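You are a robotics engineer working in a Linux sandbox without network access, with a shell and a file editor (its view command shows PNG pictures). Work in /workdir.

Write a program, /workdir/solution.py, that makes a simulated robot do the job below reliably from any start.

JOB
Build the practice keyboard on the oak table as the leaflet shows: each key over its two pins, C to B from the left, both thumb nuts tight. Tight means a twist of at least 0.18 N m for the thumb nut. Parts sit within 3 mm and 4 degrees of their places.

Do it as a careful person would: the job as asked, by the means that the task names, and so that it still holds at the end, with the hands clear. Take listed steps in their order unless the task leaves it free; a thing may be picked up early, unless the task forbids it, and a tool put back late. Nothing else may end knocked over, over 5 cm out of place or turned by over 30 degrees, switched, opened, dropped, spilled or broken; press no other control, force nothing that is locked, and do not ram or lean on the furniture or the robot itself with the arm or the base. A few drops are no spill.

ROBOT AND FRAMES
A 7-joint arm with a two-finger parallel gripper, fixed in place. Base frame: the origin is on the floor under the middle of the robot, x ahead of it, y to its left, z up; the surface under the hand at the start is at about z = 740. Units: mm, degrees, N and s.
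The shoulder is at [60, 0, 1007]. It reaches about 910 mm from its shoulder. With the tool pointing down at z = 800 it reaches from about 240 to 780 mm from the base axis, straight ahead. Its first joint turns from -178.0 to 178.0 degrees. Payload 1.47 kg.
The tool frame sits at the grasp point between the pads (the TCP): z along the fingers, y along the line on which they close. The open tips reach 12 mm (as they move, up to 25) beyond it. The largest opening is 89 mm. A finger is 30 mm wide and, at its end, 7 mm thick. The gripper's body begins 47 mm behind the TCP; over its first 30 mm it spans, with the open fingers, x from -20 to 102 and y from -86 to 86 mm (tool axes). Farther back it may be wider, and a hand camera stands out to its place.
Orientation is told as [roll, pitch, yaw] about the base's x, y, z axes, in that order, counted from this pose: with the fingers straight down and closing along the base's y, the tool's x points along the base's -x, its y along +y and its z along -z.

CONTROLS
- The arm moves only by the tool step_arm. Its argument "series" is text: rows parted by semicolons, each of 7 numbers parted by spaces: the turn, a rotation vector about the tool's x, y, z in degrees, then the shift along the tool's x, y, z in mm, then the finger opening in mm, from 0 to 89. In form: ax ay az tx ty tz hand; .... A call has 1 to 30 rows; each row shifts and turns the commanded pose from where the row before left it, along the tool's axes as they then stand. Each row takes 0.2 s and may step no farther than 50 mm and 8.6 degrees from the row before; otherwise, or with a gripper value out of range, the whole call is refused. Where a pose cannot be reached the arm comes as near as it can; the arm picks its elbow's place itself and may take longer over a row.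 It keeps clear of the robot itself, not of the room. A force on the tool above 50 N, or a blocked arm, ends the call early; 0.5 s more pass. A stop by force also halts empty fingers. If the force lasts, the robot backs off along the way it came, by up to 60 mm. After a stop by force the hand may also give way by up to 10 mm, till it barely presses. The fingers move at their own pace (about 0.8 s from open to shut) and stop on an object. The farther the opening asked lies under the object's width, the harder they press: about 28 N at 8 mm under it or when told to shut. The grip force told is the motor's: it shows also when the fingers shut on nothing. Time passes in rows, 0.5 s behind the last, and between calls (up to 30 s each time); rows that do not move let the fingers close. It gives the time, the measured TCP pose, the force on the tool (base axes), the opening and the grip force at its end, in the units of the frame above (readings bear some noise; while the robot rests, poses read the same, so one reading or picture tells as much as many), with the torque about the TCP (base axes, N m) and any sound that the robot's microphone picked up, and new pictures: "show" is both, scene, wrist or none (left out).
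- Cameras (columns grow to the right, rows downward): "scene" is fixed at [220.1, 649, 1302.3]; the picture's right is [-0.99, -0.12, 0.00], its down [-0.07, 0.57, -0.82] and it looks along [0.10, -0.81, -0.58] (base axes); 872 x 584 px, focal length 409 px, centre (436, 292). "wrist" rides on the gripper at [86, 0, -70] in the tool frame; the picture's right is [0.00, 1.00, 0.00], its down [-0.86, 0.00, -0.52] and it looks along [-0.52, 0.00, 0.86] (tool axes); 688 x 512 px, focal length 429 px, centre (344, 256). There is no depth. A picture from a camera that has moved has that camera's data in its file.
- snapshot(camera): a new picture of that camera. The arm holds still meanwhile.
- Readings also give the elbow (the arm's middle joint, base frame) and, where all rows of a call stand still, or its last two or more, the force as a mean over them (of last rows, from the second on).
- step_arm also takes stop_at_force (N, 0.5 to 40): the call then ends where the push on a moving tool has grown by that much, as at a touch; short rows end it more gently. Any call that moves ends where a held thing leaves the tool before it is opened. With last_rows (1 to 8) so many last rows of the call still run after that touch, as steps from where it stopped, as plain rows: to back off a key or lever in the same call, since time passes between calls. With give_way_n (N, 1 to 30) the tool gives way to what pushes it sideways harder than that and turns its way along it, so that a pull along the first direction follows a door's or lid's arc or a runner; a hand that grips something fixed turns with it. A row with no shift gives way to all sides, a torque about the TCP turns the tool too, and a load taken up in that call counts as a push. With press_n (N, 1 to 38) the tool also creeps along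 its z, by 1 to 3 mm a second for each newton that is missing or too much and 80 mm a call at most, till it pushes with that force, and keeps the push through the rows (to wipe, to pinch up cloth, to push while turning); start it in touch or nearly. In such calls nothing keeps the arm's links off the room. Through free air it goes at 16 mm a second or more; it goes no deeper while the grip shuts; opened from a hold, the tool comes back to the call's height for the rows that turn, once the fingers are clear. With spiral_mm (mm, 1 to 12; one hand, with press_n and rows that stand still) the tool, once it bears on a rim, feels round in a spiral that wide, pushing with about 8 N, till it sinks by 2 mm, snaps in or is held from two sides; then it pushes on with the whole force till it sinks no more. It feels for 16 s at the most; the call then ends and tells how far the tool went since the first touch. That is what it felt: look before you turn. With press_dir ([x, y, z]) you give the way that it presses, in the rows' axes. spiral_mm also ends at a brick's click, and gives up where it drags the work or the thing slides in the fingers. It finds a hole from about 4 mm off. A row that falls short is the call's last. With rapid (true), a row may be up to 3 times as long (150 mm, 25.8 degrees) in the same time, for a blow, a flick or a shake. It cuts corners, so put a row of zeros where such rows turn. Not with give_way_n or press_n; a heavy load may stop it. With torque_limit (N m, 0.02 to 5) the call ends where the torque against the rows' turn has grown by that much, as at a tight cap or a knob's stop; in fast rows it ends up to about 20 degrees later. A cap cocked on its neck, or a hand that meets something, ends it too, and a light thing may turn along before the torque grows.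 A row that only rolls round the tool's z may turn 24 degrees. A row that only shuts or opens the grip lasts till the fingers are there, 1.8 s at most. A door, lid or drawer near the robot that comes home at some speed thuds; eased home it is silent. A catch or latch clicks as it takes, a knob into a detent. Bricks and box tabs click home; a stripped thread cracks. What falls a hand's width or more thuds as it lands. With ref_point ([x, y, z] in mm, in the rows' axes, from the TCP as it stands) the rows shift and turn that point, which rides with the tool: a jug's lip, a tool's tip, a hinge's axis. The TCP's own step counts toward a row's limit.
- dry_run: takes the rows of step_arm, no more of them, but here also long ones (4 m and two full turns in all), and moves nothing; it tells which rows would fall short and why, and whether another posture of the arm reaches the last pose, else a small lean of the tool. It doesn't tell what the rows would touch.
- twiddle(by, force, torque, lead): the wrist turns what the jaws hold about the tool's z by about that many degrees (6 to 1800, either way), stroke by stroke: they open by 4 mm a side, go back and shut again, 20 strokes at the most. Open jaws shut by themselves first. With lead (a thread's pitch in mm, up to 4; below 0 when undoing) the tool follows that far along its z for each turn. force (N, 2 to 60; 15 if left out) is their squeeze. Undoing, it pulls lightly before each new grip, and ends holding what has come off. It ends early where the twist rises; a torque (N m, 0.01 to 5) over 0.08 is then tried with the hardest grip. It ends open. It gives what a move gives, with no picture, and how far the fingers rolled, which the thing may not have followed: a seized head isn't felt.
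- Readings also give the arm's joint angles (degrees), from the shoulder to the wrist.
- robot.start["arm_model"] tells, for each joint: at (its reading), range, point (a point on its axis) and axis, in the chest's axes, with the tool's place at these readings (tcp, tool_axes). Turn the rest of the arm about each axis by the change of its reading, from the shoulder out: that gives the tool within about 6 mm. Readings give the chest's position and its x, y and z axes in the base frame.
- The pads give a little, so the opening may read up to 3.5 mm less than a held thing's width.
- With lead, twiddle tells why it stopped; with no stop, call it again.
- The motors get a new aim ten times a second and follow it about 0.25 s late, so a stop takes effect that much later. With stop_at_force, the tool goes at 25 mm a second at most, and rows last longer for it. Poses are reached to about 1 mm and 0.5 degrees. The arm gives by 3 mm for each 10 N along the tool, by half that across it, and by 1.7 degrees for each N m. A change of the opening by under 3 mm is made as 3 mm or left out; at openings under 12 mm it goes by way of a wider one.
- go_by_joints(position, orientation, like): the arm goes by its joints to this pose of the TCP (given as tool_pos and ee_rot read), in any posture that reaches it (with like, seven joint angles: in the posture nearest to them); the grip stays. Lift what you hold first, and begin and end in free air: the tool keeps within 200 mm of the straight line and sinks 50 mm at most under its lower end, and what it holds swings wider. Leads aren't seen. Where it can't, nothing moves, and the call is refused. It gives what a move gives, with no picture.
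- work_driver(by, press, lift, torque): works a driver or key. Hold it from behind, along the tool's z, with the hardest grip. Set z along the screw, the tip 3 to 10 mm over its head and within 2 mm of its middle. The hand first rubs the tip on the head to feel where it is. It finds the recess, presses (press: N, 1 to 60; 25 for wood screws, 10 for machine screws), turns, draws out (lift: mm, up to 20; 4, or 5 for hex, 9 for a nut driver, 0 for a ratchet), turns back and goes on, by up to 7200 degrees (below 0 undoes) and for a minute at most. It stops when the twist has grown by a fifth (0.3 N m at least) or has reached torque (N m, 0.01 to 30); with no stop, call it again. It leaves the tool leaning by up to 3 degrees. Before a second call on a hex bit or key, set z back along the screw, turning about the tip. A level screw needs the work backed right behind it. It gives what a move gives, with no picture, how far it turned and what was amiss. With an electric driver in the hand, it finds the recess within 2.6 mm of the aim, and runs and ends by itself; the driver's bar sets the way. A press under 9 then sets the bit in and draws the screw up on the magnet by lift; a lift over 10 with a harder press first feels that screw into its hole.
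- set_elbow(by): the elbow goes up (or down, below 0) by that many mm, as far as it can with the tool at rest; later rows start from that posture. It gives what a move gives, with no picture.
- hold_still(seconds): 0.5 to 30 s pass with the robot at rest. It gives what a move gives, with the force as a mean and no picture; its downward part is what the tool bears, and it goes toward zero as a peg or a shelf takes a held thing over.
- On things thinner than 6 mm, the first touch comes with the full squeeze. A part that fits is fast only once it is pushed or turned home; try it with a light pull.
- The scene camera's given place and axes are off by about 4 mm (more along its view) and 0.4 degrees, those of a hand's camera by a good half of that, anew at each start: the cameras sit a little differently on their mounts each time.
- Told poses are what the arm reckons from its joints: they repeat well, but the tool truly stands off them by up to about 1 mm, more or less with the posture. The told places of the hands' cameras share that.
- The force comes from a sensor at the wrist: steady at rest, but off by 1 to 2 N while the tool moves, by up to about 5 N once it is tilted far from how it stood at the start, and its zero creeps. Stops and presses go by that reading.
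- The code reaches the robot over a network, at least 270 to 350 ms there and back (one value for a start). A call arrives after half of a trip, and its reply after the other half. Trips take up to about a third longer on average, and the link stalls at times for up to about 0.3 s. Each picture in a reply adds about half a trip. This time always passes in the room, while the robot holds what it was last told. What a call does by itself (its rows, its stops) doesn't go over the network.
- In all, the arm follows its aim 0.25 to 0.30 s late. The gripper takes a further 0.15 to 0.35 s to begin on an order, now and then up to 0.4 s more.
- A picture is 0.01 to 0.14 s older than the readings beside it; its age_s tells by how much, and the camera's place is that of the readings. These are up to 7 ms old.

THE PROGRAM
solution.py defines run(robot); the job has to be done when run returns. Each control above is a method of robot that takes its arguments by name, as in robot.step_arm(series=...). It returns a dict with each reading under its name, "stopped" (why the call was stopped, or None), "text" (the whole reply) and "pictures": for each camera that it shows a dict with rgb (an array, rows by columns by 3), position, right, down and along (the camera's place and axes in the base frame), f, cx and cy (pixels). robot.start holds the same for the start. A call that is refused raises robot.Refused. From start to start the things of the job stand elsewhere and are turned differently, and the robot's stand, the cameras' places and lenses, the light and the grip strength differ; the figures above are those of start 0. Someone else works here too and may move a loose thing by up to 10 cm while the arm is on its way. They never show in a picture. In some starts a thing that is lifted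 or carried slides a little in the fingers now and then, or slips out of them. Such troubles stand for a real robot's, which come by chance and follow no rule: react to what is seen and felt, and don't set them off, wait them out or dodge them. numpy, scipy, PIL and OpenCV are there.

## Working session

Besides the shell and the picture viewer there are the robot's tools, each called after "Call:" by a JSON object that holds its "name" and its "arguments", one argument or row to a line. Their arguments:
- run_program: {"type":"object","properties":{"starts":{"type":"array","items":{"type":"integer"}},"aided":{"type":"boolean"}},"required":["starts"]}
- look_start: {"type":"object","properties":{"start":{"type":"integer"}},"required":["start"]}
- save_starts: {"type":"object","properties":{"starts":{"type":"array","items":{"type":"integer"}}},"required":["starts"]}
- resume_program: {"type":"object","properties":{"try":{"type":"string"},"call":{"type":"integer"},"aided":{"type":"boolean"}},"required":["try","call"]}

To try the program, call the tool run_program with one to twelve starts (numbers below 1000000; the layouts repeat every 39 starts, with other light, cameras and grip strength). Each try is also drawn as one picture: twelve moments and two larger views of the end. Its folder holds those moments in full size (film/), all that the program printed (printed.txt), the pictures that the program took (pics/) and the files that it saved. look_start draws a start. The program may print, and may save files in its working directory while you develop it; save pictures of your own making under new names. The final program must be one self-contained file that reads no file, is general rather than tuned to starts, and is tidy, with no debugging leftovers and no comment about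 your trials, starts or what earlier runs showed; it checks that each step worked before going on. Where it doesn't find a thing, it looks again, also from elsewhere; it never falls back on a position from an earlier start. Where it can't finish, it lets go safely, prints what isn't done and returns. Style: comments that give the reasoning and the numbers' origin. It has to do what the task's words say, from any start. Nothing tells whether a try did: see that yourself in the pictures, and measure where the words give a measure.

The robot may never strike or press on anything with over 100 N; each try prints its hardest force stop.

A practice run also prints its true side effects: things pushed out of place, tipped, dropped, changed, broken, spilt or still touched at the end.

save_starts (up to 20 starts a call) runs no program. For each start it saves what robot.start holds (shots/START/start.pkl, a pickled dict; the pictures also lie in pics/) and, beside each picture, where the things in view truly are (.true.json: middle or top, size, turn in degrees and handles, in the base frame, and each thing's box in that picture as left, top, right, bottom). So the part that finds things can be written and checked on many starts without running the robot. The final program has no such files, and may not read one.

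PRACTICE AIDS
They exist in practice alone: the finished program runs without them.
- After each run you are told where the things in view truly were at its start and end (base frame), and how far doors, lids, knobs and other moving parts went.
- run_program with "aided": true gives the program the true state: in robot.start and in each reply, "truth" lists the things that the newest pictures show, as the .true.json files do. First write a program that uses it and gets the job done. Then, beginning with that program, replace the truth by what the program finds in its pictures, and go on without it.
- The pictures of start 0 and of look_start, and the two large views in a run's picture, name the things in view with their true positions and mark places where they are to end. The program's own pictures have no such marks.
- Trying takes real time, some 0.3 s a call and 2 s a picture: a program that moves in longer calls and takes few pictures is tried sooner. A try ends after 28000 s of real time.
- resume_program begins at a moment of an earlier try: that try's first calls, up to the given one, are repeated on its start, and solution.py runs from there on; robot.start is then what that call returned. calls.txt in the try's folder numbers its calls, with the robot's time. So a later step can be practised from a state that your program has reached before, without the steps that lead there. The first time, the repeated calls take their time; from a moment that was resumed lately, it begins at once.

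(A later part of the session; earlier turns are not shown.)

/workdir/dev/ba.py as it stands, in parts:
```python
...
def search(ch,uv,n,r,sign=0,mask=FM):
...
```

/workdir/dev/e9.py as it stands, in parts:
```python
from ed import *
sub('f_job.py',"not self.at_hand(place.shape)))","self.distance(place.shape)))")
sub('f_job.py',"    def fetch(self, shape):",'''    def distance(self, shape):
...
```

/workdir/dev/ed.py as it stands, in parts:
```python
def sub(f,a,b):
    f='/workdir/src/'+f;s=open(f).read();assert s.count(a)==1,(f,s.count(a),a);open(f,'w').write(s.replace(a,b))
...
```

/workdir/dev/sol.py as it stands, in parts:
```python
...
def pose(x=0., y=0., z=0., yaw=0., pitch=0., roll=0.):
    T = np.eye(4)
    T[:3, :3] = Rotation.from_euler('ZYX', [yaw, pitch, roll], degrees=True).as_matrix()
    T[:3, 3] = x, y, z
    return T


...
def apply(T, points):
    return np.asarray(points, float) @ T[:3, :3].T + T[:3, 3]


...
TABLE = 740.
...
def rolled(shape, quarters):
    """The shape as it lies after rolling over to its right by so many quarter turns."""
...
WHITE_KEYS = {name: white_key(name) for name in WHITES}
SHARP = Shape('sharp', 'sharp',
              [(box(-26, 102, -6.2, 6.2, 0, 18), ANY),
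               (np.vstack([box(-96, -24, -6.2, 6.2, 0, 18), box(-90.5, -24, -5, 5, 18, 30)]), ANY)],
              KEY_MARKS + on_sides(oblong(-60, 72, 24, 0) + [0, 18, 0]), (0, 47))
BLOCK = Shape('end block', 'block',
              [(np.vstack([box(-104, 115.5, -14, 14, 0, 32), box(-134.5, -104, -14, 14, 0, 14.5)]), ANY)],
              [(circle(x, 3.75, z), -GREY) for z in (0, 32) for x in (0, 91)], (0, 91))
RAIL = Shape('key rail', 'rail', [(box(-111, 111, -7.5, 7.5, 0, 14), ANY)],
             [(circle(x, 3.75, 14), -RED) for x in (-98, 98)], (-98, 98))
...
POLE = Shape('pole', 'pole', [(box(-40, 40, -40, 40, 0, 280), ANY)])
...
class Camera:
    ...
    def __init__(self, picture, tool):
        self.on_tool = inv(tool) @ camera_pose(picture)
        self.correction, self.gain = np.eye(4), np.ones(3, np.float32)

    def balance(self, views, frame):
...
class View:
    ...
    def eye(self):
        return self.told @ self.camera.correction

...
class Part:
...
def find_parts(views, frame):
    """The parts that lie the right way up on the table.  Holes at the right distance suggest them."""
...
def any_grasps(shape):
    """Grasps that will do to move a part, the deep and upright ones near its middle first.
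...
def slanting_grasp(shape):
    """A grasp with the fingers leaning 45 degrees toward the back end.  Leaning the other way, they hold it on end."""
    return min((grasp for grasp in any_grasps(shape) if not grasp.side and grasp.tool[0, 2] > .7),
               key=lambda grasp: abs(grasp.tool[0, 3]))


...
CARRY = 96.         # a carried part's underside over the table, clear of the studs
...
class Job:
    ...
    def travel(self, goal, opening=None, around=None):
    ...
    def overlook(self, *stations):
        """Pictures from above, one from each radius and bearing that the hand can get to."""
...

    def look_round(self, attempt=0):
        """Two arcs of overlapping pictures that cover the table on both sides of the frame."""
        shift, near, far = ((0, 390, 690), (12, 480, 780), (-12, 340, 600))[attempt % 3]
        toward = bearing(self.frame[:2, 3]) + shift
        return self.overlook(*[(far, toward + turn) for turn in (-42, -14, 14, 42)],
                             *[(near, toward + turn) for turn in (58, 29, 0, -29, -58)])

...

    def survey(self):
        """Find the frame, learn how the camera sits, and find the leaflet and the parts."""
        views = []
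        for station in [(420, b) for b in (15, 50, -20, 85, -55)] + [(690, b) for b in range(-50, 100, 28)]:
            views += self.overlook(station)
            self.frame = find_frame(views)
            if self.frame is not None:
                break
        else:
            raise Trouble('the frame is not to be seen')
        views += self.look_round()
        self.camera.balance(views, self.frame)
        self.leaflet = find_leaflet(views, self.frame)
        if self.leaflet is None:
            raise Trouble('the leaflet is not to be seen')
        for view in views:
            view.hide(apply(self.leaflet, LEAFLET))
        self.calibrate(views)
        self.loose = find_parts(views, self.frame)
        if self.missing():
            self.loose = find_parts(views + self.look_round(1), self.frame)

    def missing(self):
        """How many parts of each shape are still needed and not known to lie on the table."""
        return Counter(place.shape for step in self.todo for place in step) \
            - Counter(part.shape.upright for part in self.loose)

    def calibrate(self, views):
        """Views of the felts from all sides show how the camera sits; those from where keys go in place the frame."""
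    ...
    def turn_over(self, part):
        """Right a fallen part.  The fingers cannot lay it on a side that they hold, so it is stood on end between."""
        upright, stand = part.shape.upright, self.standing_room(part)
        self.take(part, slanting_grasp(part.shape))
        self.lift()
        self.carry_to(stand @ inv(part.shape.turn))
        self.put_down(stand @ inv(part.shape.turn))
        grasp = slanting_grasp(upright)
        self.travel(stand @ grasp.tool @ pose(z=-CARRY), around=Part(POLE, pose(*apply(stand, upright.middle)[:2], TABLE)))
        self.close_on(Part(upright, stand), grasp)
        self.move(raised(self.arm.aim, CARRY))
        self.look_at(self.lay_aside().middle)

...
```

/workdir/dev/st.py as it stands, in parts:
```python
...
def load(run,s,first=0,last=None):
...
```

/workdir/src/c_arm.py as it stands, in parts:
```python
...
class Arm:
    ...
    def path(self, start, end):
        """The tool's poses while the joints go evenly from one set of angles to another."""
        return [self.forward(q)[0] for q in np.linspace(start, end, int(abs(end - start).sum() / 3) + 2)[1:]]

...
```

```bash
cd /workdir; python - <<'E'
import json,glob
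for f in glob.glob('shots/0/pics/*.true.json'):
    d=json.load(open(f));d=d if isinstance(d,list) else d.get('things',d)
    print(f,[t['name'] for t in d])
E
for d in runs/03[0-9]_* runs/04[0-9]_*; do [ -f $d/trace.txt ] && grep -h "not where it was" $d/trace.txt | head -1 | sed "s|^|$d|"; done; ls runs/03[0-9]_* runs/04[0-9]_* -d | wc -l
```

```text
shots/0/pics/000_wrist.true.json ['red dot key', 'orange dot key', 'yellow dot key', 'green dot key', 'blue dot key', 'purple dot key', 'pink dot key', 'sharp key', 'sharp key', 'sharp key', 'sharp key', 'sharp key', 'end block', 'end block', 'key rail', 'thumb nut']
shots/0/pics/000_scene.true.json ['red dot key', 'orange dot key', 'yellow dot key', 'green dot key', 'blue dot key', 'purple dot key', 'pink dot key', 'sharp key', 'sharp key', 'sharp key', 'sharp key', 'sharp key', 'end block', 'end block', 'key rail', 'thumb nut']
runs/036_start21   !! TROUBLE the D key is not where it was take<fetch<install
runs/041_start31   !! TROUBLE the F key is not where it was take<shift<fetch
runs/041_start34   !! TROUBLE the A key is not where it was take<shift<fetch
runs/042_start90   !! TROUBLE the thumb nut is not where it was take<tip_over<fetch
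runs/043_start103   !! TROUBLE the sharp is not where it was take<shift<fetch
runs/043_start114   !! TROUBLE the A key is not where it was take<shift<fetch
58
```

```bash
cd /workdir/dev; export PYTHONPATH=.:$PYTHONPATH; cat > /tmp/a.py <<'E'
import glob,json,re,os,numpy as np
for d in sorted(glob.glob('/workdir/runs/0*_start*')):
    s=int(d.split('start')[1])
    if not os.path.exists(d+'/trace.txt') or not os.path.exists(f'/workdir/shots/{s}'): continue
    L=[l for l in open(d+'/trace.txt')]
    pl=[l for l in L if l.startswith('   parts')]
    if not pl or not L[0].startswith('#1 '): continue
    P=np.array([[float(a),float(b)] for a,b in re.findall(r'\((-?\d+),(-?\d+),-?\d+\)',pl[0])])
    T=json.load(open(glob.glob(f'/workdir/shots/{s}/pics/*scene.true.json')[0]));T=T if isinstance(T,list) else T['things']
    if not len(P): continue
    bad=[(t['name'],round(np.linalg.norm(P-t['centre'][:2],axis=1).min())) for t in T if np.linalg.norm(P-t['centre'][:2],axis=1).min()>12]
    mv=[re.search(r'moved \[([^\]]*)\]',l).group(1).split() for l in L if 'take<fetch' in l and 'moved [' in l]
    mv=[round(np.hypot(float(m[0]),float(m[1]))) for m in mv]
    print(d[-11:],len(P),bad,max(mv,default=0),end=' ;; ')
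E
python /tmp/a.py
```

```text
/008_start1 17 [] 0 ;; /009_start1 16 [('sharp key', 40)] 1 ;; 016_start11 16 [('orange dot key', 156)] 0 ;; 016_start17 17 [] 2 ;; 016_start19 17 [] 1 ;; 016_start33 17 [] 0 ;; 016_start36 17 [] 3 ;; /016_start6 17 [] 1 ;; /017_start4 17 [] 1 ;; /017_start5 17 [] 1 ;; /017_start7 17 [] 1 ;; 020_start10 17 [] 1 ;; 020_start15 17 [] 1 ;; /020_start2 17 [] 1 ;; /020_start8 17 [] 1 ;; 036_start10 17 [] 2 ;; 036_start13 16 [('orange dot key', 166)] 0 ;; 036_start16 17 [] 1 ;; 036_start18 17 [] 1 ;; 036_start20 17 [] 1 ;; 036_start21 6 [('red dot key', 336), ('orange dot key', 442), ('yellow dot key', 254), ('green dot key', 359), ('blue dot key', 289), ('purple dot key', 390), ('pink dot key', 351), ('sharp key', 82), ('sharp key', 62), ('sharp key', 31), ('sharp key', 55)] 5 ;; 036_start22 17 [] 1 ;; 036_start23 17 [] 1 ;; 036_start25 17 [] 1 ;; 036_start26 17 [] 1 ;; /036_start5 17 [] 1 ;; 037_start11 16 [('orange dot key', 156)] 0 ;; 037_start13 16 [('orange dot key', 166)] 0 ;; 037_start15 16 [('orange dot key', 169)] 0 ;; 037_start27 17 [] 0 ;; 037_start28 17 [] 0 ;; 037_start29 17 [] 0 ;; 037_start33 17 [] 0 ;; 037_start35 17 [] 0 ;; 038_start29 17 [] 1 ;; 038_start35 17 [] 1 ;; 041_start28 17 [] 1 ;; 041_start31 17 [] 1 ;; 041_start32 17 [] 1 ;; 041_start34 17 [] 1 ;; 041_start37 17 [] 2 ;; 041_start38 17 [] 1 ;; 042_start31 17 [] 1 ;; 042_start34 17 [] 1 ;; 
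```

```bash
cd /workdir/runs; for d in 0*_start*; do [ -f $d/trace.txt ] && grep -H "not where it was take<fetch\|not in the fingers close_on<take<fetch\|met something at.*take<fetch" $d/trace.txt | cut -c1-130; done | head -30; ls -d 0*_start* | wc -l
```

```text
016_start17/trace.txt:   !! TROUBLE the D key is not where it was take<fetch<fetch
017_start53/trace.txt:   !! TROUBLE the fingers met something at the sharp take<fetch<install
017_start53/trace.txt:   !! TROUBLE the fingers met something at the sharp take<fetch<install
017_start53/trace.txt:   !! TROUBLE the fingers met something at the sharp take<fetch<install
017_start72/trace.txt:   !! TROUBLE the thumb nut is not where it was take<fetch<install
017_start72/trace.txt:   !! TROUBLE the thumb nut is not where it was take<fetch<install
017_start72/trace.txt:   !! TROUBLE the thumb nut is not where it was take<fetch<install
017_start72/trace.txt:   !! TROUBLE the thumb nut is not where it was take<fetch<install
017_start72/trace.txt:   !! TROUBLE the thumb nut is not where it was take<fetch<install
017_start72/trace.txt:   !! TROUBLE the thumb nut is not where it was take<fetch<install
017_start72/trace.txt:   !! TROUBLE the thumb nut is not where it was take<fetch<install
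017_start72/trace.txt:   !! TROUBLE the thumb nut is not where it was take<fetch<install
017_start72/trace.txt:   !! TROUBLE the thumb nut is not where it was take<fetch<install
020_start53/trace.txt:   !! TROUBLE the fingers met something at the sharp take<fetch<install
036_start20/trace.txt:   !! TROUBLE the fingers met something at the end block close_on<take<fetch
036_start21/trace.txt:   !! TROUBLE the D key is not where it was take<fetch<install
036_start21/trace.txt:   !! TROUBLE the B key is not where it was take<fetch<install
036_start5/trace.txt:   !! TROUBLE the D key is not in the fingers close_on<take<fetch
038_start35/trace.txt:   !! TROUBLE the fingers met something at the C key close_on<take<fetch
038_start54/trace.txt:   !! TROUBLE the fingers met something at the key rail close_on<take<fetch
038_start65/trace.txt:   !! TROUBLE the fingers met something at the C key close_on<take<fetch
041_start31/trace.txt:   !! TROUBLE the fingers met something at the E key close_on<take<fetch
041_start34/trace.txt:   !! TROUBLE the E key is not in the fingers close_on<take<fetch
042_start90/trace.txt:   !! TROUBLE the D key is not in the fingers close_on<take<fetch
043_start102/trace.txt:   !! TROUBLE the thumb nut is not in the fingers close_on<take<fetch
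043_start95/trace.txt:   !! TROUBLE the F key is not in the fingers close_on<take<fetch
119
```

```bash
cd /workdir/dev; export PYTHONPATH=.:$PYTHONPATH; cat > /tmp/e.py <<'E'
from ed import *
sub('f_job.py','''    def survey(self):
        """Find the frame, learn how the camera sits, and find the leaflet and the parts."""
        views = []
        for station in [(420, b) for b in (15, 50, -20, 85, -55)] + [(690, b) for b in range(-50, 100, 28)]:
            views += self.overlook(station)
''','''    def survey(self, attempt=0):
        """Find the frame, learn how the camera sits, and find the leaflet and the parts; three attempts at most."""
        try:
            views = self.locate(attempt)
        except Trouble:
            if attempt == 2:
                raise
            self.camera.reset()
            self.frame = self.leaflet = None
            return self.survey(attempt + 1)
        self.loose = find_parts(views, self.frame)
        if self.missing():
            self.loose = find_parts(views + self.look_round(attempt + 1), self.frame)

    def locate(self, attempt):
        """Place the frame and the leaflet.  Returns the views of the table that this took."""
        views = []
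        for r, toward in [(420, b) for b in (15, 50, -20, 85, -55)] + [(690, b) for b in range(-50, 100, 28)]:
            views += self.overlook((r + 30 * attempt, toward + 9 * attempt))
''')
sub('f_job.py','''        views += self.look_round()
''','''        views += self.look_round(attempt)
''')
sub('f_job.py','''        self.calibrate(views)
        self.loose = find_parts(views, self.frame)
        if self.missing():
            self.loose = find_parts(views + self.look_round(1), self.frame)
''','''        self.calibrate(views)
        return views
''')
sub('f_job.py','def look_round(self, attempt=0)','def look_round(self, attempt)')
sub('d_vision.py','''        self.correction, self.gain = np.eye(4), np.ones(3, np.float32)
''','''        self.reset()

    def reset(self):
        self.correction, self.gain = np.eye(4), np.ones(3, np.float32)
''')
sub('f_job.py','''        grasp = slanting_grasp(upright)
        self.travel(stand @ grasp.tool @ pose(z=-CARRY), around=Part(POLE, pose(*apply(stand, upright.middle)[:2], TABLE)))
''','''        grasp, pole = slanting_grasp(upright), Part(POLE, pose(*apply(stand, upright.middle)[:2], TABLE))
        self.travel(stand @ grasp.tool @ pose(z=-CARRY), around=pole)
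''')
E
python /tmp/e.py; python mk.py; awk 'length>120{print FILENAME": "FNR": "length}' ../src/*.py; python -m pyflakes ../solution.py 2>&1 | head; cat > /tmp/a.py <<'E'
from sol import *
for s in [*WHITE_KEYS.values(),SHARP,BLOCK,RAIL]:
    print(s.name,[ (len(any_grasps(rolled(s,q))),round(slanting_grasp(rolled(s,q)).tool[0,3])) for q in range(4)])
E
python /tmp/a.py; python mk.py trace.py
```

```text
python3.13: No module named pyflakes
C key [(1105, 2), (648, -3), (1105, 2), (648, -3)]
D key [(1105, 2), (648, -3), (1105, 2), (648, -3)]
E key [(1105, 2), (648, -3), (1105, 2), (648, -3)]
F key [(1105, 2), (648, -3), (1105, 2), (648, -3)]
G key [(1105, 2), (648, -3), (1105, 2), (648, -3)]
A key [(1105, 2), (648, -3), (1105, 2), (648, -3)]
B key [(1105, 2), (648, -3), (1105, 2), (648, -3)]
sharp [(950, 4), (358, -2), (950, 4), (358, -2)]
end block [(956, -3), (872, -3), (956, -3), (872, -3)]
key rail [(654, 7), (742, 8), (654, 7), (742, 8)]
```

Call:
{"name": "run_program", "arguments": {
  "starts": [117,118,119,120,121,122,123,124,125,126,127,128]
}}

```text
start 117: the program ran to its end; ended at 1085 s after 434 calls; force stops 0; side effects: none; picture: runs/044_start117/film.png
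truly, at the start (base frame, mm): red dot key middle [475.0, 216.0, 749.0], turned 0.0 degrees; orange dot key middle [734.0, 240.0, 749.0], turned 168.0 degrees; yellow dot key middle [302.0, 186.0, 749.0], turned 1.0 degrees; green dot key middle [527.0, 177.0, 749.0], turned 3.0 degrees; blue dot key middle [350.0, 214.0, 749.0], turned 2.0 degrees; purple dot key middle [601.0, 241.0, 749.0], turned 6.0 degrees; pink dot key middle [412.0, 238.0, 749.0], turned -1.0 degrees; sharp key middle [321.0, -345.0, 755.0], turned -173.0 degrees; sharp key middle [367.0, -345.0, 755.0], turned -178.0 degrees; sharp key middle [412.0, -353.0, 755.0], turned 179.0 degrees; sharp key middle [448.0, -317.0, 755.0], turned 178.0 degrees; sharp key middle [506.0, -338.0, 755.0], turned 178.0 degrees; end block middle [574.0, -339.0, 756.0], turned -178.0 degrees; end block middle [629.0, -364.0, 756.0], turned 2.0 degrees; key rail middle [314.0, -114.0, 747.0], turned -84.0 degrees; thumb nut middle [346.0, -516.0, 747.0], turned 115.0 degrees
truly, at the end (base frame, mm): red dot key middle [498.0, -9.0, 778.0], turned -90.0 degrees; orange dot key middle [497.0, -33.0, 778.0], turned -90.0 degrees; yellow dot key middle [498.0, -56.0, 778.0], turned -90.0 degrees; green dot key middle [497.0, -79.0, 778.0], turned -90.0 degrees; blue dot key middle [498.0, -103.0, 778.0], turned -91.0 degrees; purple dot key middle [498.0, -126.0, 778.0], turned -90.0 degrees; pink dot key middle [498.0, -150.0, 778.0], turned -90.0 degrees; sharp key middle [523.0, -19.0, 784.0], turned -90.0 degrees; sharp key middle [523.0, -47.0, 784.0], turned -90.0 degrees; sharp key middle [523.0, -88.0, 784.0], turned -91.0 degrees; sharp key middle [523.0, -115.0, 784.0], turned -91.0 degrees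; sharp key middle [523.0, -142.0, 784.0], turned -90.0 degrees; end block middle [498.0, 18.0, 773.0], turned -90.0 degrees; end block middle [498.0, -177.0, 773.0], turned -90.0 degrees; key rail middle [506.0, -79.0, 796.0], turned -90.0 degrees; thumb nut middle [507.0, 18.0, 810.0], turned 155.0 degrees
The keyboard is built.

start 118: the program ran to its end; ended at 1142 s after 470 calls; force stops 0; side effects: none; picture: runs/044_start118/film.png
truly, at the start (base frame, mm): red dot key middle [479.0, 404.0, 749.0], turned -4.0 degrees; orange dot key middle [669.0, 419.0, 749.0], turned -8.0 degrees; yellow dot key middle [306.0, 432.0, 749.0], turned -4.0 degrees; green dot key middle [540.0, 416.0, 749.0], turned 0.0 degrees; blue dot key middle [376.0, 403.0, 749.0], turned -3.0 degrees; purple dot key middle [599.0, 435.0, 749.0], turned 2.0 degrees; pink dot key middle [424.0, 412.0, 749.0], turned 1.0 degrees; sharp key middle [322.0, -148.0, 755.0], turned 174.0 degrees; sharp key middle [363.0, -126.0, 755.0], turned -180.0 degrees; sharp key middle [399.0, -144.0, 755.0], turned 178.0 degrees; sharp key middle [447.0, -131.0, 755.0], turned -172.0 degrees; sharp key middle [492.0, -126.0, 755.0], turned -180.0 degrees; end block middle [542.0, -148.0, 756.0], turned -178.0 degrees; end block middle [608.0, -153.0, 756.0], turned -6.0 degrees; key rail middle [307.0, 164.0, 747.0], turned -87.0 degrees; thumb nut middle [314.0, -293.0, 747.0], turned -100.0 degrees
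truly, at the end (base frame, mm): red dot key middle [498.0, 191.0, 778.0], turned -90.0 degrees; orange dot key middle [497.0, 168.0, 778.0], turned -90.0 degrees; yellow dot key middle [497.0, 144.0, 778.0], turned -91.0 degrees; green dot key middle [497.0, 121.0, 778.0], turned -91.0 degrees; blue dot key middle [497.0, 97.0, 778.0], turned -91.0 degrees; purple dot key middle [497.0, 74.0, 778.0], turned -91.0 degrees; pink dot key middle [498.0, 50.0, 778.0], turned -90.0 degrees; sharp key middle [523.0, 182.0, 784.0], turned -90.0 degrees; sharp key middle [524.0, 153.0, 784.0], turned -90.0 degrees; sharp key middle [523.0, 112.0, 784.0], turned -91.0 degrees; sharp key middle [523.0, 85.0, 784.0], turned -91.0 degrees; sharp key middle [522.0, 59.0, 784.0], turned -90.0 degrees; end block middle [498.0, 218.0, 773.0], turned -90.0 degrees; end block middle [497.0, 23.0, 773.0], turned -90.0 degrees; key rail middle [506.0, 121.0, 796.0], turned -90.0 degrees; thumb nut middle [507.0, 218.0, 810.0], turned -48.0 degrees
The keyboard is built.

start 119: the program ran to its end; ended at 1117 s after 431 calls; force stops 0; side effects: none; picture: runs/044_start119/film.png
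truly, at the start (base frame, mm): red dot key middle [189.0, 546.0, 749.0], turned 42.0 degrees; orange dot key middle [398.0, 609.0, 749.0], turned 46.0 degrees; yellow dot key middle [99.0, 444.0, 749.0], turned 44.0 degrees; green dot key middle [202.0, 617.0, 749.0], turned 51.0 degrees; blue dot key middle [139.0, 469.0, 749.0], turned 45.0 degrees; purple dot key middle [277.0, 657.0, 749.0], turned 40.0 degrees; pink dot key middle [163.0, 509.0, 749.0], turned 45.0 degrees; sharp key middle [451.0, 63.0, 755.0], turned -134.0 degrees; sharp key middle [480.0, 99.0, 755.0], turned -131.0 degrees; sharp key middle [522.0, 133.0, 755.0], turned -140.0 degrees; sharp key middle [544.0, 169.0, 755.0], turned -135.0 degrees; sharp key middle [590.0, 183.0, 755.0], turned -140.0 degrees; end block middle [630.0, 222.0, 756.0], turned -132.0 degrees; end block middle [715.0, 247.0, 756.0], turned 40.0 degrees; key rail middle [295.0, 237.0, 747.0], turned -41.0 degrees; thumb nut middle [576.0, -27.0, 747.0], turned -107.0 degrees
truly, at the end (base frame, mm): red dot key middle [358.0, 416.0, 778.0], turned -45.0 degrees; orange dot key middle [375.0, 399.0, 778.0], turned -45.0 degrees; yellow dot key middle [392.0, 383.0, 778.0], turned -45.0 degrees; green dot key middle [408.0, 366.0, 778.0], turned -45.0 degrees; blue dot key middle [425.0, 350.0, 778.0], turned -46.0 degrees; purple dot key middle [441.0, 333.0, 778.0], turned -45.0 degrees; pink dot key middle [458.0, 317.0, 778.0], turned -45.0 degrees; sharp key middle [383.0, 427.0, 784.0], turned -45.0 degrees; sharp key middle [403.0, 407.0, 784.0], turned -45.0 degrees; sharp key middle [432.0, 378.0, 784.0], turned -46.0 degrees; sharp key middle [451.0, 359.0, 784.0], turned -46.0 degrees; sharp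 key middle [470.0, 340.0, 784.0], turned -45.0 degrees; end block middle [339.0, 436.0, 773.0], turned -45.0 degrees; end block middle [478.0, 297.0, 773.0], turned -45.0 degrees; key rail middle [415.0, 373.0, 796.0], turned -45.0 degrees; thumb nut middle [346.0, 442.0, 810.0], turned -67.0 degrees
The keyboard is built.

start 120: the program ran to its end; ended at 1072 s after 431 calls; force stops 0; side effects: none; picture: runs/044_start120/film.png
truly, at the start (base frame, mm): red dot key middle [430.0, 328.0, 749.0], turned -6.0 degrees; orange dot key middle [584.0, 368.0, 749.0], turned 4.0 degrees; yellow dot key middle [276.0, 403.0, 749.0], turned 7.0 degrees; green dot key middle [489.0, 345.0, 749.0], turned 0.0 degrees; blue dot key middle [330.0, 345.0, 749.0], turned 0.0 degrees; purple dot key middle [534.0, 345.0, 749.0], turned 0.0 degrees; pink dot key middle [376.0, 344.0, 749.0], turned -1.0 degrees; sharp key middle [281.0, -171.0, 755.0], turned 180.0 degrees; sharp key middle [313.0, -176.0, 755.0], turned -180.0 degrees; sharp key middle [361.0, -223.0, 755.0], turned -175.0 degrees; sharp key middle [411.0, -182.0, 755.0], turned -180.0 degrees; sharp key middle [447.0, -190.0, 755.0], turned 178.0 degrees; end block middle [494.0, -196.0, 756.0], turned -180.0 degrees; end block middle [543.0, -227.0, 756.0], turned 178.0 degrees; key rail middle [265.0, 65.0, 747.0], turned -82.0 degrees; thumb nut middle [270.0, -305.0, 747.0], turned 146.0 degrees
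truly, at the end (base frame, mm): red dot key middle [448.0, 141.0, 778.0], turned -90.0 degrees; orange dot key middle [447.0, 117.0, 778.0], turned -90.0 degrees; yellow dot key middle [447.0, 94.0, 778.0], turned -90.0 degrees; green dot key middle [447.0, 70.0, 778.0], turned -90.0 degrees; blue dot key middle [447.0, 47.0, 778.0], turned -90.0 degrees; purple dot key middle [447.0, 23.0, 778.0], turned -90.0 degrees; pink dot key middle [447.0, -1.0, 778.0], turned -90.0 degrees; sharp key middle [473.0, 131.0, 784.0], turned -90.0 degrees; sharp key middle [472.0, 103.0, 784.0], turned -90.0 degrees; sharp key middle [473.0, 62.0, 784.0], turned -91.0 degrees; sharp key middle [472.0, 35.0, 784.0], turned -91.0 degrees; sharp key middle [473.0, 8.0, 784.0], turned -90.0 degrees; end block middle [448.0, 168.0, 773.0], turned -90.0 degrees; end block middle [447.0, -28.0, 773.0], turned -90.0 degrees; key rail middle [456.0, 71.0, 796.0], turned -90.0 degrees; thumb nut middle [456.0, 168.0, 810.0], turned -163.0 degrees
The keyboard is built.

start 121: the program ran to its end; ended at 1040 s after 430 calls; force stops 0; side effects: none; picture: runs/044_start121/film.png
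truly, at the start (base frame, mm): red dot key middle [490.0, 347.0, 749.0], turned 2.0 degrees; orange dot key middle [630.0, 372.0, 749.0], turned 2.0 degrees; yellow dot key middle [309.0, 339.0, 749.0], turned 5.0 degrees; green dot key middle [537.0, 335.0, 749.0], turned 1.0 degrees; blue dot key middle [380.0, 396.0, 749.0], turned 179.0 degrees; purple dot key middle [583.0, 360.0, 749.0], turned 1.0 degrees; pink dot key middle [434.0, 369.0, 749.0], turned -4.0 degrees; sharp key middle [307.0, -217.0, 755.0], turned -174.0 degrees; sharp key middle [361.0, -202.0, 755.0], turned -173.0 degrees; sharp key middle [419.0, -162.0, 755.0], turned -179.0 degrees; sharp key middle [463.0, -181.0, 755.0], turned 180.0 degrees; sharp key middle [492.0, -176.0, 755.0], turned -180.0 degrees; end block middle [541.0, -205.0, 756.0], turned 177.0 degrees; end block middle [604.0, -217.0, 756.0], turned 174.0 degrees; key rail middle [315.0, 17.0, 747.0], turned 89.0 degrees; thumb nut middle [357.0, -330.0, 747.0], turned 88.0 degrees
truly, at the end (base frame, mm): red dot key middle [498.0, 140.0, 778.0], turned -90.0 degrees; orange dot key middle [498.0, 117.0, 778.0], turned -90.0 degrees; yellow dot key middle [498.0, 93.0, 778.0], turned -90.0 degrees; green dot key middle [498.0, 70.0, 778.0], turned -90.0 degrees; blue dot key middle [498.0, 46.0, 778.0], turned -90.0 degrees; purple dot key middle [498.0, 23.0, 778.0], turned -90.0 degrees; pink dot key middle [498.0, -1.0, 778.0], turned -90.0 degrees; sharp key middle [523.0, 131.0, 784.0], turned -90.0 degrees; sharp key middle [523.0, 103.0, 784.0], turned -90.0 degrees; sharp key middle [524.0, 62.0, 784.0], turned -90.0 degrees; sharp key middle [525.0, 35.0, 784.0], turned -90.0 degrees; sharp key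 middle [523.0, 8.0, 784.0], turned -90.0 degrees; end block middle [498.0, 168.0, 773.0], turned -90.0 degrees; end block middle [498.0, -28.0, 773.0], turned -90.0 degrees; key rail middle [507.0, 70.0, 796.0], turned 90.0 degrees; thumb nut middle [507.0, 168.0, 810.0], turned 130.0 degrees
The keyboard is built.

start 122: the program ran to its end; ended at 1035 s after 430 calls; force stops 0; side effects: none; picture: runs/044_start122/film.png
truly, at the start (base frame, mm): red dot key middle [469.0, 267.0, 749.0], turned 2.0 degrees; orange dot key middle [638.0, 253.0, 749.0], turned -3.0 degrees; yellow dot key middle [327.0, 278.0, 749.0], turned 0.0 degrees; green dot key middle [523.0, 242.0, 749.0], turned 1.0 degrees; blue dot key middle [380.0, 240.0, 749.0], turned 0.0 degrees; purple dot key middle [590.0, 266.0, 749.0], turned 0.0 degrees; pink dot key middle [425.0, 245.0, 749.0], turned 0.0 degrees; sharp key middle [311.0, -270.0, 755.0], turned -177.0 degrees; sharp key middle [363.0, -293.0, 755.0], turned 177.0 degrees; sharp key middle [421.0, -302.0, 755.0], turned 0.0 degrees; sharp key middle [456.0, -267.0, 755.0], turned -176.0 degrees; sharp key middle [492.0, -276.0, 755.0], turned -180.0 degrees; end block middle [531.0, -298.0, 756.0], turned 180.0 degrees; end block middle [672.0, -301.0, 756.0], turned 165.0 degrees; key rail middle [331.0, -32.0, 747.0], turned -85.0 degrees; thumb nut middle [386.0, -438.0, 747.0], turned -73.0 degrees
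truly, at the end (base frame, mm): red dot key middle [498.0, 41.0, 778.0], turned -90.0 degrees; orange dot key middle [498.0, 17.0, 778.0], turned -90.0 degrees; yellow dot key middle [498.0, -6.0, 778.0], turned -90.0 degrees; green dot key middle [498.0, -30.0, 778.0], turned -90.0 degrees; blue dot key middle [498.0, -53.0, 778.0], turned -90.0 degrees; purple dot key middle [498.0, -77.0, 778.0], turned -90.0 degrees; pink dot key middle [498.0, -101.0, 778.0], turned -90.0 degrees; sharp key middle [523.0, 32.0, 784.0], turned -90.0 degrees; sharp key middle [523.0, 3.0, 784.0], turned -90.0 degrees; sharp key middle [523.0, -38.0, 784.0], turned -90.0 degrees; sharp key middle [523.0, -65.0, 784.0], turned -90.0 degrees; sharp key middle [524.0, -92.0, 784.0], turned -90.0 degrees; end block middle [498.0, 68.0, 773.0], turned -90.0 degrees; end block middle [499.0, -128.0, 773.0], turned -90.0 degrees; key rail middle [507.0, -29.0, 796.0], turned -90.0 degrees; thumb nut middle [507.0, 68.0, 810.0], turned -35.0 degrees
The keyboard is built.

start 123: the program ran to its end; ended at 1459 s after 604 calls; force stops 0; side effects: none; picture: runs/044_start123/film.png
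truly, at the start (base frame, mm): red dot key middle [159.0, 576.0, 749.0], turned -130.0 degrees; orange dot key middle [349.0, 802.0, 749.0], turned -127.0 degrees; yellow dot key middle [51.0, 477.0, 749.0], turned 36.0 degrees; green dot key middle [207.0, 595.0, 749.0], turned 45.0 degrees; blue dot key middle [131.0, 477.0, 749.0], turned 45.0 degrees; purple dot key middle [276.0, 651.0, 749.0], turned 30.0 degrees; pink dot key middle [163.0, 509.0, 749.0], turned 45.0 degrees; sharp key middle [451.0, 50.0, 755.0], turned -137.0 degrees; sharp key middle [487.0, 104.0, 755.0], turned -132.0 degrees; sharp key middle [531.0, 118.0, 755.0], turned -140.0 degrees; sharp key middle [534.0, 168.0, 755.0], turned -134.0 degrees; sharp key middle [592.0, 186.0, 755.0], turned 42.0 degrees; end block middle [628.0, 216.0, 756.0], turned -133.0 degrees; end block middle [697.0, 264.0, 756.0], turned -134.0 degrees; key rail middle [255.0, 291.0, 747.0], turned -43.0 degrees; thumb nut middle [582.0, -1.0, 747.0], turned -16.0 degrees
truly, at the end (base frame, mm): red dot key middle [358.0, 416.0, 778.0], turned -45.0 degrees; orange dot key middle [375.0, 399.0, 778.0], turned -45.0 degrees; yellow dot key middle [391.0, 383.0, 778.0], turned -45.0 degrees; green dot key middle [408.0, 366.0, 778.0], turned -45.0 degrees; blue dot key middle [425.0, 350.0, 778.0], turned -46.0 degrees; purple dot key middle [442.0, 333.0, 778.0], turned -45.0 degrees; pink dot key middle [458.0, 317.0, 778.0], turned -45.0 degrees; sharp key middle [383.0, 427.0, 784.0], turned -45.0 degrees; sharp key middle [403.0, 407.0, 784.0], turned -45.0 degrees; sharp key middle [432.0, 378.0, 784.0], turned -46.0 degrees; sharp key middle [451.0, 359.0, 784.0], turned -46.0 degrees; sharp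 key middle [470.0, 340.0, 784.0], turned -45.0 degrees; end block middle [339.0, 436.0, 773.0], turned -45.0 degrees; end block middle [477.0, 298.0, 773.0], turned -45.0 degrees; key rail middle [415.0, 372.0, 796.0], turned -45.0 degrees; thumb nut middle [484.0, 303.0, 810.0], turned -5.0 degrees
The keyboard is built.

start 124: the program ran to its end; ended at 1138 s after 471 calls; force stops 0; side effects: none; picture: runs/044_start124/film.png
truly, at the start (base frame, mm): red dot key middle [219.0, 525.0, 749.0], turned 41.0 degrees; orange dot key middle [350.0, 673.0, 749.0], turned 51.0 degrees; yellow dot key middle [117.0, 404.0, 749.0], turned 47.0 degrees; green dot key middle [280.0, 564.0, 749.0], turned 45.0 degrees; blue dot key middle [171.0, 420.0, 749.0], turned 46.0 degrees; purple dot key middle [336.0, 582.0, 749.0], turned 44.0 degrees; pink dot key middle [195.0, 472.0, 749.0], turned 44.0 degrees; sharp key middle [505.0, 21.0, 755.0], turned -136.0 degrees; sharp key middle [525.0, 53.0, 755.0], turned -139.0 degrees; sharp key middle [559.0, 82.0, 755.0], turned -136.0 degrees; sharp key middle [577.0, 134.0, 755.0], turned -137.0 degrees; sharp key middle [691.0, 235.0, 755.0], turned -134.0 degrees; end block middle [662.0, 165.0, 756.0], turned -138.0 degrees; end block middle [739.0, 254.0, 756.0], turned -137.0 degrees; key rail middle [327.0, 177.0, 747.0], turned -50.0 degrees; thumb nut middle [629.0, -56.0, 747.0], turned -82.0 degrees
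truly, at the end (base frame, mm): red dot key middle [393.0, 381.0, 778.0], turned -45.0 degrees; orange dot key middle [410.0, 364.0, 778.0], turned -45.0 degrees; yellow dot key middle [427.0, 347.0, 778.0], turned -45.0 degrees; green dot key middle [443.0, 331.0, 778.0], turned -46.0 degrees; blue dot key middle [459.0, 314.0, 778.0], turned -45.0 degrees; purple dot key middle [476.0, 298.0, 778.0], turned -45.0 degrees; pink dot key middle [493.0, 281.0, 778.0], turned -45.0 degrees; sharp key middle [418.0, 392.0, 784.0], turned -46.0 degrees; sharp key middle [438.0, 372.0, 784.0], turned -45.0 degrees; sharp key middle [467.0, 343.0, 784.0], turned -46.0 degrees; sharp key middle [487.0, 324.0, 784.0], turned -45.0 degrees; sharp key middle [505.0, 305.0, 784.0], turned -45.0 degrees; end block middle [374.0, 401.0, 773.0], turned -45.0 degrees; end block middle [512.0, 262.0, 773.0], turned -45.0 degrees; key rail middle [450.0, 337.0, 796.0], turned -45.0 degrees; thumb nut middle [381.0, 406.0, 810.0], turned -52.0 degrees
The keyboard is built.

start 125: the program ran to its end; ended at 1161 s after 486 calls; force stops 0; side effects: none; picture: runs/044_start125/film.png
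truly, at the start (base frame, mm): red dot key middle [177.0, 566.0, 749.0], turned 49.0 degrees; orange dot key middle [293.0, 668.0, 749.0], turned 42.0 degrees; yellow dot key middle [88.0, 445.0, 749.0], turned 46.0 degrees; green dot key middle [245.0, 588.0, 749.0], turned 44.0 degrees; blue dot key middle [124.0, 491.0, 749.0], turned 46.0 degrees; purple dot key middle [275.0, 622.0, 749.0], turned 45.0 degrees; pink dot key middle [163.0, 509.0, 749.0], turned 45.0 degrees; sharp key middle [488.0, 43.0, 755.0], turned 42.0 degrees; sharp key middle [489.0, 95.0, 755.0], turned -138.0 degrees; sharp key middle [533.0, 111.0, 755.0], turned -135.0 degrees; sharp key middle [547.0, 151.0, 755.0], turned -136.0 degrees; sharp key middle [563.0, 187.0, 755.0], turned -137.0 degrees; end block middle [634.0, 193.0, 756.0], turned -137.0 degrees; end block middle [691.0, 253.0, 756.0], turned -144.0 degrees; key rail middle [305.0, 206.0, 747.0], turned -49.0 degrees; thumb nut middle [595.0, -43.0, 747.0], turned 138.0 degrees
truly, at the end (base frame, mm): red dot key middle [359.0, 416.0, 778.0], turned -45.0 degrees; orange dot key middle [376.0, 399.0, 778.0], turned -45.0 degrees; yellow dot key middle [393.0, 383.0, 778.0], turned -45.0 degrees; green dot key middle [409.0, 367.0, 778.0], turned -45.0 degrees; blue dot key middle [425.0, 350.0, 778.0], turned -45.0 degrees; purple dot key middle [442.0, 333.0, 778.0], turned -45.0 degrees; pink dot key middle [459.0, 316.0, 778.0], turned -45.0 degrees; sharp key middle [404.0, 407.0, 784.0], turned -45.0 degrees; sharp key middle [383.0, 427.0, 784.0], turned -45.0 degrees; sharp key middle [432.0, 378.0, 784.0], turned -45.0 degrees; sharp key middle [453.0, 360.0, 784.0], turned -45.0 degrees; sharp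 key middle [471.0, 340.0, 784.0], turned -45.0 degrees; end block middle [340.0, 436.0, 773.0], turned -45.0 degrees; end block middle [479.0, 297.0, 773.0], turned -45.0 degrees; key rail middle [415.0, 372.0, 796.0], turned -45.0 degrees; thumb nut middle [346.0, 442.0, 810.0], turned 172.0 degrees
The keyboard is built.

start 126: the program ran to its end; ended at 1237 s after 636 calls; force stops 0; side effects: none; picture: runs/044_start126/film.png
truly, at the start (base frame, mm): red dot key middle [209.0, 535.0, 749.0], turned 45.0 degrees; orange dot key middle [332.0, 777.0, 749.0], turned -144.0 degrees; yellow dot key middle [90.0, 433.0, 749.0], turned 45.0 degrees; green dot key middle [243.0, 578.0, 749.0], turned 50.0 degrees; blue dot key middle [159.0, 452.0, 749.0], turned -134.0 degrees; purple dot key middle [316.0, 640.0, 749.0], turned 42.0 degrees; pink dot key middle [189.0, 483.0, 749.0], turned 44.0 degrees; sharp key middle [490.0, 33.0, 755.0], turned -134.0 degrees; sharp key middle [519.0, 78.0, 755.0], turned -131.0 degrees; sharp key middle [568.0, 98.0, 755.0], turned -135.0 degrees; sharp key middle [583.0, 122.0, 755.0], turned -135.0 degrees; sharp key middle [602.0, 159.0, 755.0], turned -140.0 degrees; end block middle [669.0, 172.0, 756.0], turned -140.0 degrees; end block middle [711.0, 225.0, 756.0], turned -137.0 degrees; key rail middle [269.0, 228.0, 747.0], turned -46.0 degrees; thumb nut middle [617.0, -56.0, 747.0], turned -84.0 degrees
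truly, at the end (base frame, mm): red dot key middle [394.0, 381.0, 778.0], turned -45.0 degrees; orange dot key middle [411.0, 364.0, 778.0], turned -45.0 degrees; yellow dot key middle [427.0, 347.0, 778.0], turned -45.0 degrees; green dot key middle [444.0, 331.0, 778.0], turned -45.0 degrees; blue dot key middle [460.0, 315.0, 778.0], turned -46.0 degrees; purple dot key middle [477.0, 298.0, 778.0], turned -45.0 degrees; pink dot key middle [494.0, 281.0, 778.0], turned -45.0 degrees; sharp key middle [419.0, 392.0, 784.0], turned -46.0 degrees; sharp key middle [439.0, 372.0, 784.0], turned -45.0 degrees; sharp key middle [468.0, 343.0, 784.0], turned -46.0 degrees; sharp key middle [486.0, 324.0, 784.0], turned -46.0 degrees; sharp key middle [506.0, 305.0, 784.0], turned -45.0 degrees; end block middle [376.0, 400.0, 773.0], turned -45.0 degrees; end block middle [514.0, 261.0, 773.0], turned -45.0 degrees; key rail middle [450.0, 338.0, 796.0], turned -45.0 degrees; thumb nut middle [542.0, 244.0, 747.0], turned 167.0 degrees
Stopped: the thumb nut is not where it was.  Not fitted: left thumb nut

start 127: the program ran to its end; ended at 1119 s after 446 calls; force stops 0; side effects: none; picture: runs/044_start127/film.png
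truly, at the start (base frame, mm): red dot key middle [180.0, 576.0, 749.0], turned 45.0 degrees; orange dot key middle [299.0, 658.0, 749.0], turned 45.0 degrees; yellow dot key middle [86.0, 430.0, 749.0], turned 44.0 degrees; green dot key middle [241.0, 591.0, 749.0], turned 47.0 degrees; blue dot key middle [113.0, 488.0, 749.0], turned 42.0 degrees; purple dot key middle [261.0, 637.0, 749.0], turned 44.0 degrees; pink dot key middle [148.0, 525.0, 749.0], turned 43.0 degrees; sharp key middle [452.0, 65.0, 755.0], turned -127.0 degrees; sharp key middle [515.0, 82.0, 755.0], turned -136.0 degrees; sharp key middle [524.0, 122.0, 755.0], turned -135.0 degrees; sharp key middle [546.0, 158.0, 755.0], turned -135.0 degrees; sharp key middle [569.0, 201.0, 755.0], turned -145.0 degrees; end block middle [664.0, 194.0, 756.0], turned -134.0 degrees; end block middle [692.0, 259.0, 756.0], turned -136.0 degrees; key rail middle [269.0, 234.0, 747.0], turned -46.0 degrees; thumb nut middle [605.0, -21.0, 747.0], turned 53.0 degrees
truly, at the end (base frame, mm): red dot key middle [359.0, 416.0, 778.0], turned -45.0 degrees; orange dot key middle [375.0, 399.0, 778.0], turned -45.0 degrees; yellow dot key middle [392.0, 383.0, 778.0], turned -45.0 degrees; green dot key middle [408.0, 366.0, 778.0], turned -45.0 degrees; blue dot key middle [425.0, 350.0, 778.0], turned -46.0 degrees; purple dot key middle [442.0, 333.0, 778.0], turned -45.0 degrees; pink dot key middle [459.0, 316.0, 778.0], turned -45.0 degrees; sharp key middle [383.0, 427.0, 784.0], turned -46.0 degrees; sharp key middle [404.0, 408.0, 784.0], turned -45.0 degrees; sharp key middle [432.0, 378.0, 784.0], turned -46.0 degrees; sharp key middle [451.0, 359.0, 784.0], turned -46.0 degrees; sharp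 key middle [470.0, 340.0, 784.0], turned -45.0 degrees; end block middle [339.0, 436.0, 773.0], turned -45.0 degrees; end block middle [478.0, 297.0, 773.0], turned -45.0 degrees; key rail middle [414.0, 373.0, 796.0], turned -45.0 degrees; thumb nut middle [346.0, 441.0, 810.0], turned 88.0 degrees
The keyboard is built.

start 128: the program ran to its end; ended at 1302 s after 536 calls; force stops 0; side effects: none; picture: runs/044_start128/film.png
truly, at the start (base frame, mm): red dot key middle [100.0, 640.0, 749.0], turned 49.0 degrees; orange dot key middle [283.0, 829.0, 749.0], turned 166.0 degrees; yellow dot key middle [-32.0, 536.0, 749.0], turned -137.0 degrees; green dot key middle [158.0, 677.0, 749.0], turned 46.0 degrees; blue dot key middle [39.0, 536.0, 749.0], turned 43.0 degrees; purple dot key middle [209.0, 690.0, 749.0], turned 45.0 degrees; pink dot key middle [93.0, 562.0, 749.0], turned 45.0 degrees; sharp key middle [370.0, 148.0, 755.0], turned 42.0 degrees; sharp key middle [465.0, 132.0, 755.0], turned -138.0 degrees; sharp key middle [444.0, 201.0, 755.0], turned -135.0 degrees; sharp key middle [493.0, 233.0, 755.0], turned -136.0 degrees; sharp key middle [508.0, 259.0, 755.0], turned -135.0 degrees; end block middle [576.0, 248.0, 756.0], turned -133.0 degrees; end block middle [629.0, 332.0, 756.0], turned -138.0 degrees; key rail middle [218.0, 326.0, 747.0], turned -47.0 degrees; thumb nut middle [484.0, 18.0, 747.0], turned -124.0 degrees
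truly, at the end (base frame, mm): red dot key middle [288.0, 487.0, 778.0], turned -45.0 degrees; orange dot key middle [304.0, 470.0, 778.0], turned -45.0 degrees; yellow dot key middle [321.0, 453.0, 778.0], turned -45.0 degrees; green dot key middle [338.0, 437.0, 778.0], turned -45.0 degrees; blue dot key middle [354.0, 420.0, 778.0], turned -45.0 degrees; purple dot key middle [371.0, 404.0, 778.0], turned -45.0 degrees; pink dot key middle [388.0, 387.0, 778.0], turned -45.0 degrees; sharp key middle [312.0, 498.0, 784.0], turned -46.0 degrees; sharp key middle [332.0, 478.0, 784.0], turned -45.0 degrees; sharp key middle [362.0, 449.0, 784.0], turned -45.0 degrees; sharp key middle [381.0, 430.0, 784.0], turned -45.0 degrees; sharp key middle [400.0, 411.0, 784.0], turned -45.0 degrees; end block middle [269.0, 506.0, 773.0], turned -45.0 degrees; end block middle [408.0, 367.0, 773.0], turned -45.0 degrees; key rail middle [345.0, 443.0, 796.0], turned -45.0 degrees; thumb nut middle [275.0, 512.0, 810.0], turned -83.0 degrees
The keyboard is built.
```

```bash
cd /workdir; ls runs | tail -15; grep -n "TROUBLE\|==\|fit thumb\|parts\|tumbled" runs/044_start126/trace.txt | tail -40; cat runs/044_start126/printed.txt | tail -20
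```

```text
043_start114
043_start48
043_start95
044_start117
044_start118
044_start119
044_start120
044_start121
044_start122
044_start123
044_start124
044_start125
044_start126
044_start127
044_start128
366:== A sharp at call 311
392:== left end block at call 333
405:   !! TROUBLE stopped in row 4: the held thing left the tool; the commanded pose is now the measured one move<lift<fetch
417:   parts 4 end(668,172,-50)0.89 end(710,226,-47)0.83 thu(684,35,3)1.00 thu(617,-56,-6)0.95
418:== left end block at call 353
447:== right end block at call 377
472:   parts 4 end(668,174,-50)0.88 thu(1039,-3,-0)0.71 thu(684,35,3)0.99 thu(617,-56,-6)0.97
501:== key rail at call 422
529:== left thumb nut at call 447
533:   fit thumb nut take<fetch<install (-174.46 -395.98 0.66 | -51.41 -0.00 0.00) moved [ 0.21 -0.04 -0.  ] [-0.   -0.   -0.65] [[48, 48], [24, 24]]
541:   !! TROUBLE the held thing left the tool; the commanded pose is now the measured one travel<install<build
553:   parts 2 thu(542,244,27)0.71 thu(684,36,3)1.00
554:== left thumb nut at call 468
558:   fit thumb nut take<fetch<install (-62.00 -379.12 0.66 | -41.34 -0.00 0.00) moved [ 0.41  0.09 -0.  ] [-0.   -0.    0.45] [[48, 48], [24, 24]]
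564:   !! TROUBLE stopped in row 3: the held thing left the tool; the commanded pose is now the measured one move<lift<fetch
576:   parts 2 thu(542,243,27)0.76 thu(684,37,3)1.00
594:   !! TROUBLE it found no way there; nothing moved travel<overlook<look_round
597:   parts 2 thu(542,244,27)0.81 thu(684,37,3)1.00
598:== right thumb nut at call 506
602:   fit thumb nut take<fetch<install (-60.60 -377.89 0.66 | -41.47 -0.00 0.00) moved [ 0.49  0.31 -0.  ] [ 0.   -0.    0.16] [[48, 48], [24, 24]]
612:   fit thumb nut measure<come_over<start_nut (-13.70 -98.09 96.00 | -26.74 -0.20 -0.10) moved [-0.31  0.34 -0.21] [-0.07 -0.14 -0.  ] [[31, 29], [24, 24]]
632:== left thumb nut at call 537
636:   fit thumb nut take<shift<fetch (-13.92 -136.92 0.66 | -18.49 -0.00 0.00) moved [ 3.78 -5.01  0.  ] [ 0.   0.  -0.3] [[48, 14], [48, 2], [24, 0]]
637:   !! TROUBLE the thumb nut is not where it was take<shift<fetch
649:   parts 1 thu(542,244,27)0.92
668:   parts 1 thu(542,244,27)0.86
669:== left thumb nut at call 569
673:   fit thumb nut take<shift<fetch (-15.14 -137.68 0.66 | -18.36 -0.00 0.00) moved [ 2.7  -6.05 -0.  ] [ 0.    0.   -0.12] [[48, 7], [48, 3], [24, 0]]
674:   !! TROUBLE the thumb nut is not where it was take<shift<fetch
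686:   parts 1 thu(542,244,27)0.91
705:   parts 0
706:   tumbled views [116, 117, 118, 119, 120, 121, 122, 123, 124]
707:== left thumb nut at call 601
708:   !! TROUBLE no thumb nut lies ready fetch<install<build
719:   parts 1 thu(542,244,27)0.81
737:   !! TROUBLE it found no way there; nothing moved travel<overlook<look_round
740:   parts 1 thu(542,244,27)0.74
741:== left thumb nut at call 630
745:   fit thumb nut take<shift<fetch (-13.79 -136.77 0.66 | -18.44 -0.00 0.00) moved [ 3.87 -5.01 -0.  ] [ 0.    0.   -0.24] [[48, 14], [48, 2], [24, 0]]
746:   !! TROUBLE the thumb nut is not where it was take<shift<fetch
Stopped: the thumb nut is not where it was.  Not fitted: left thumb nut
```

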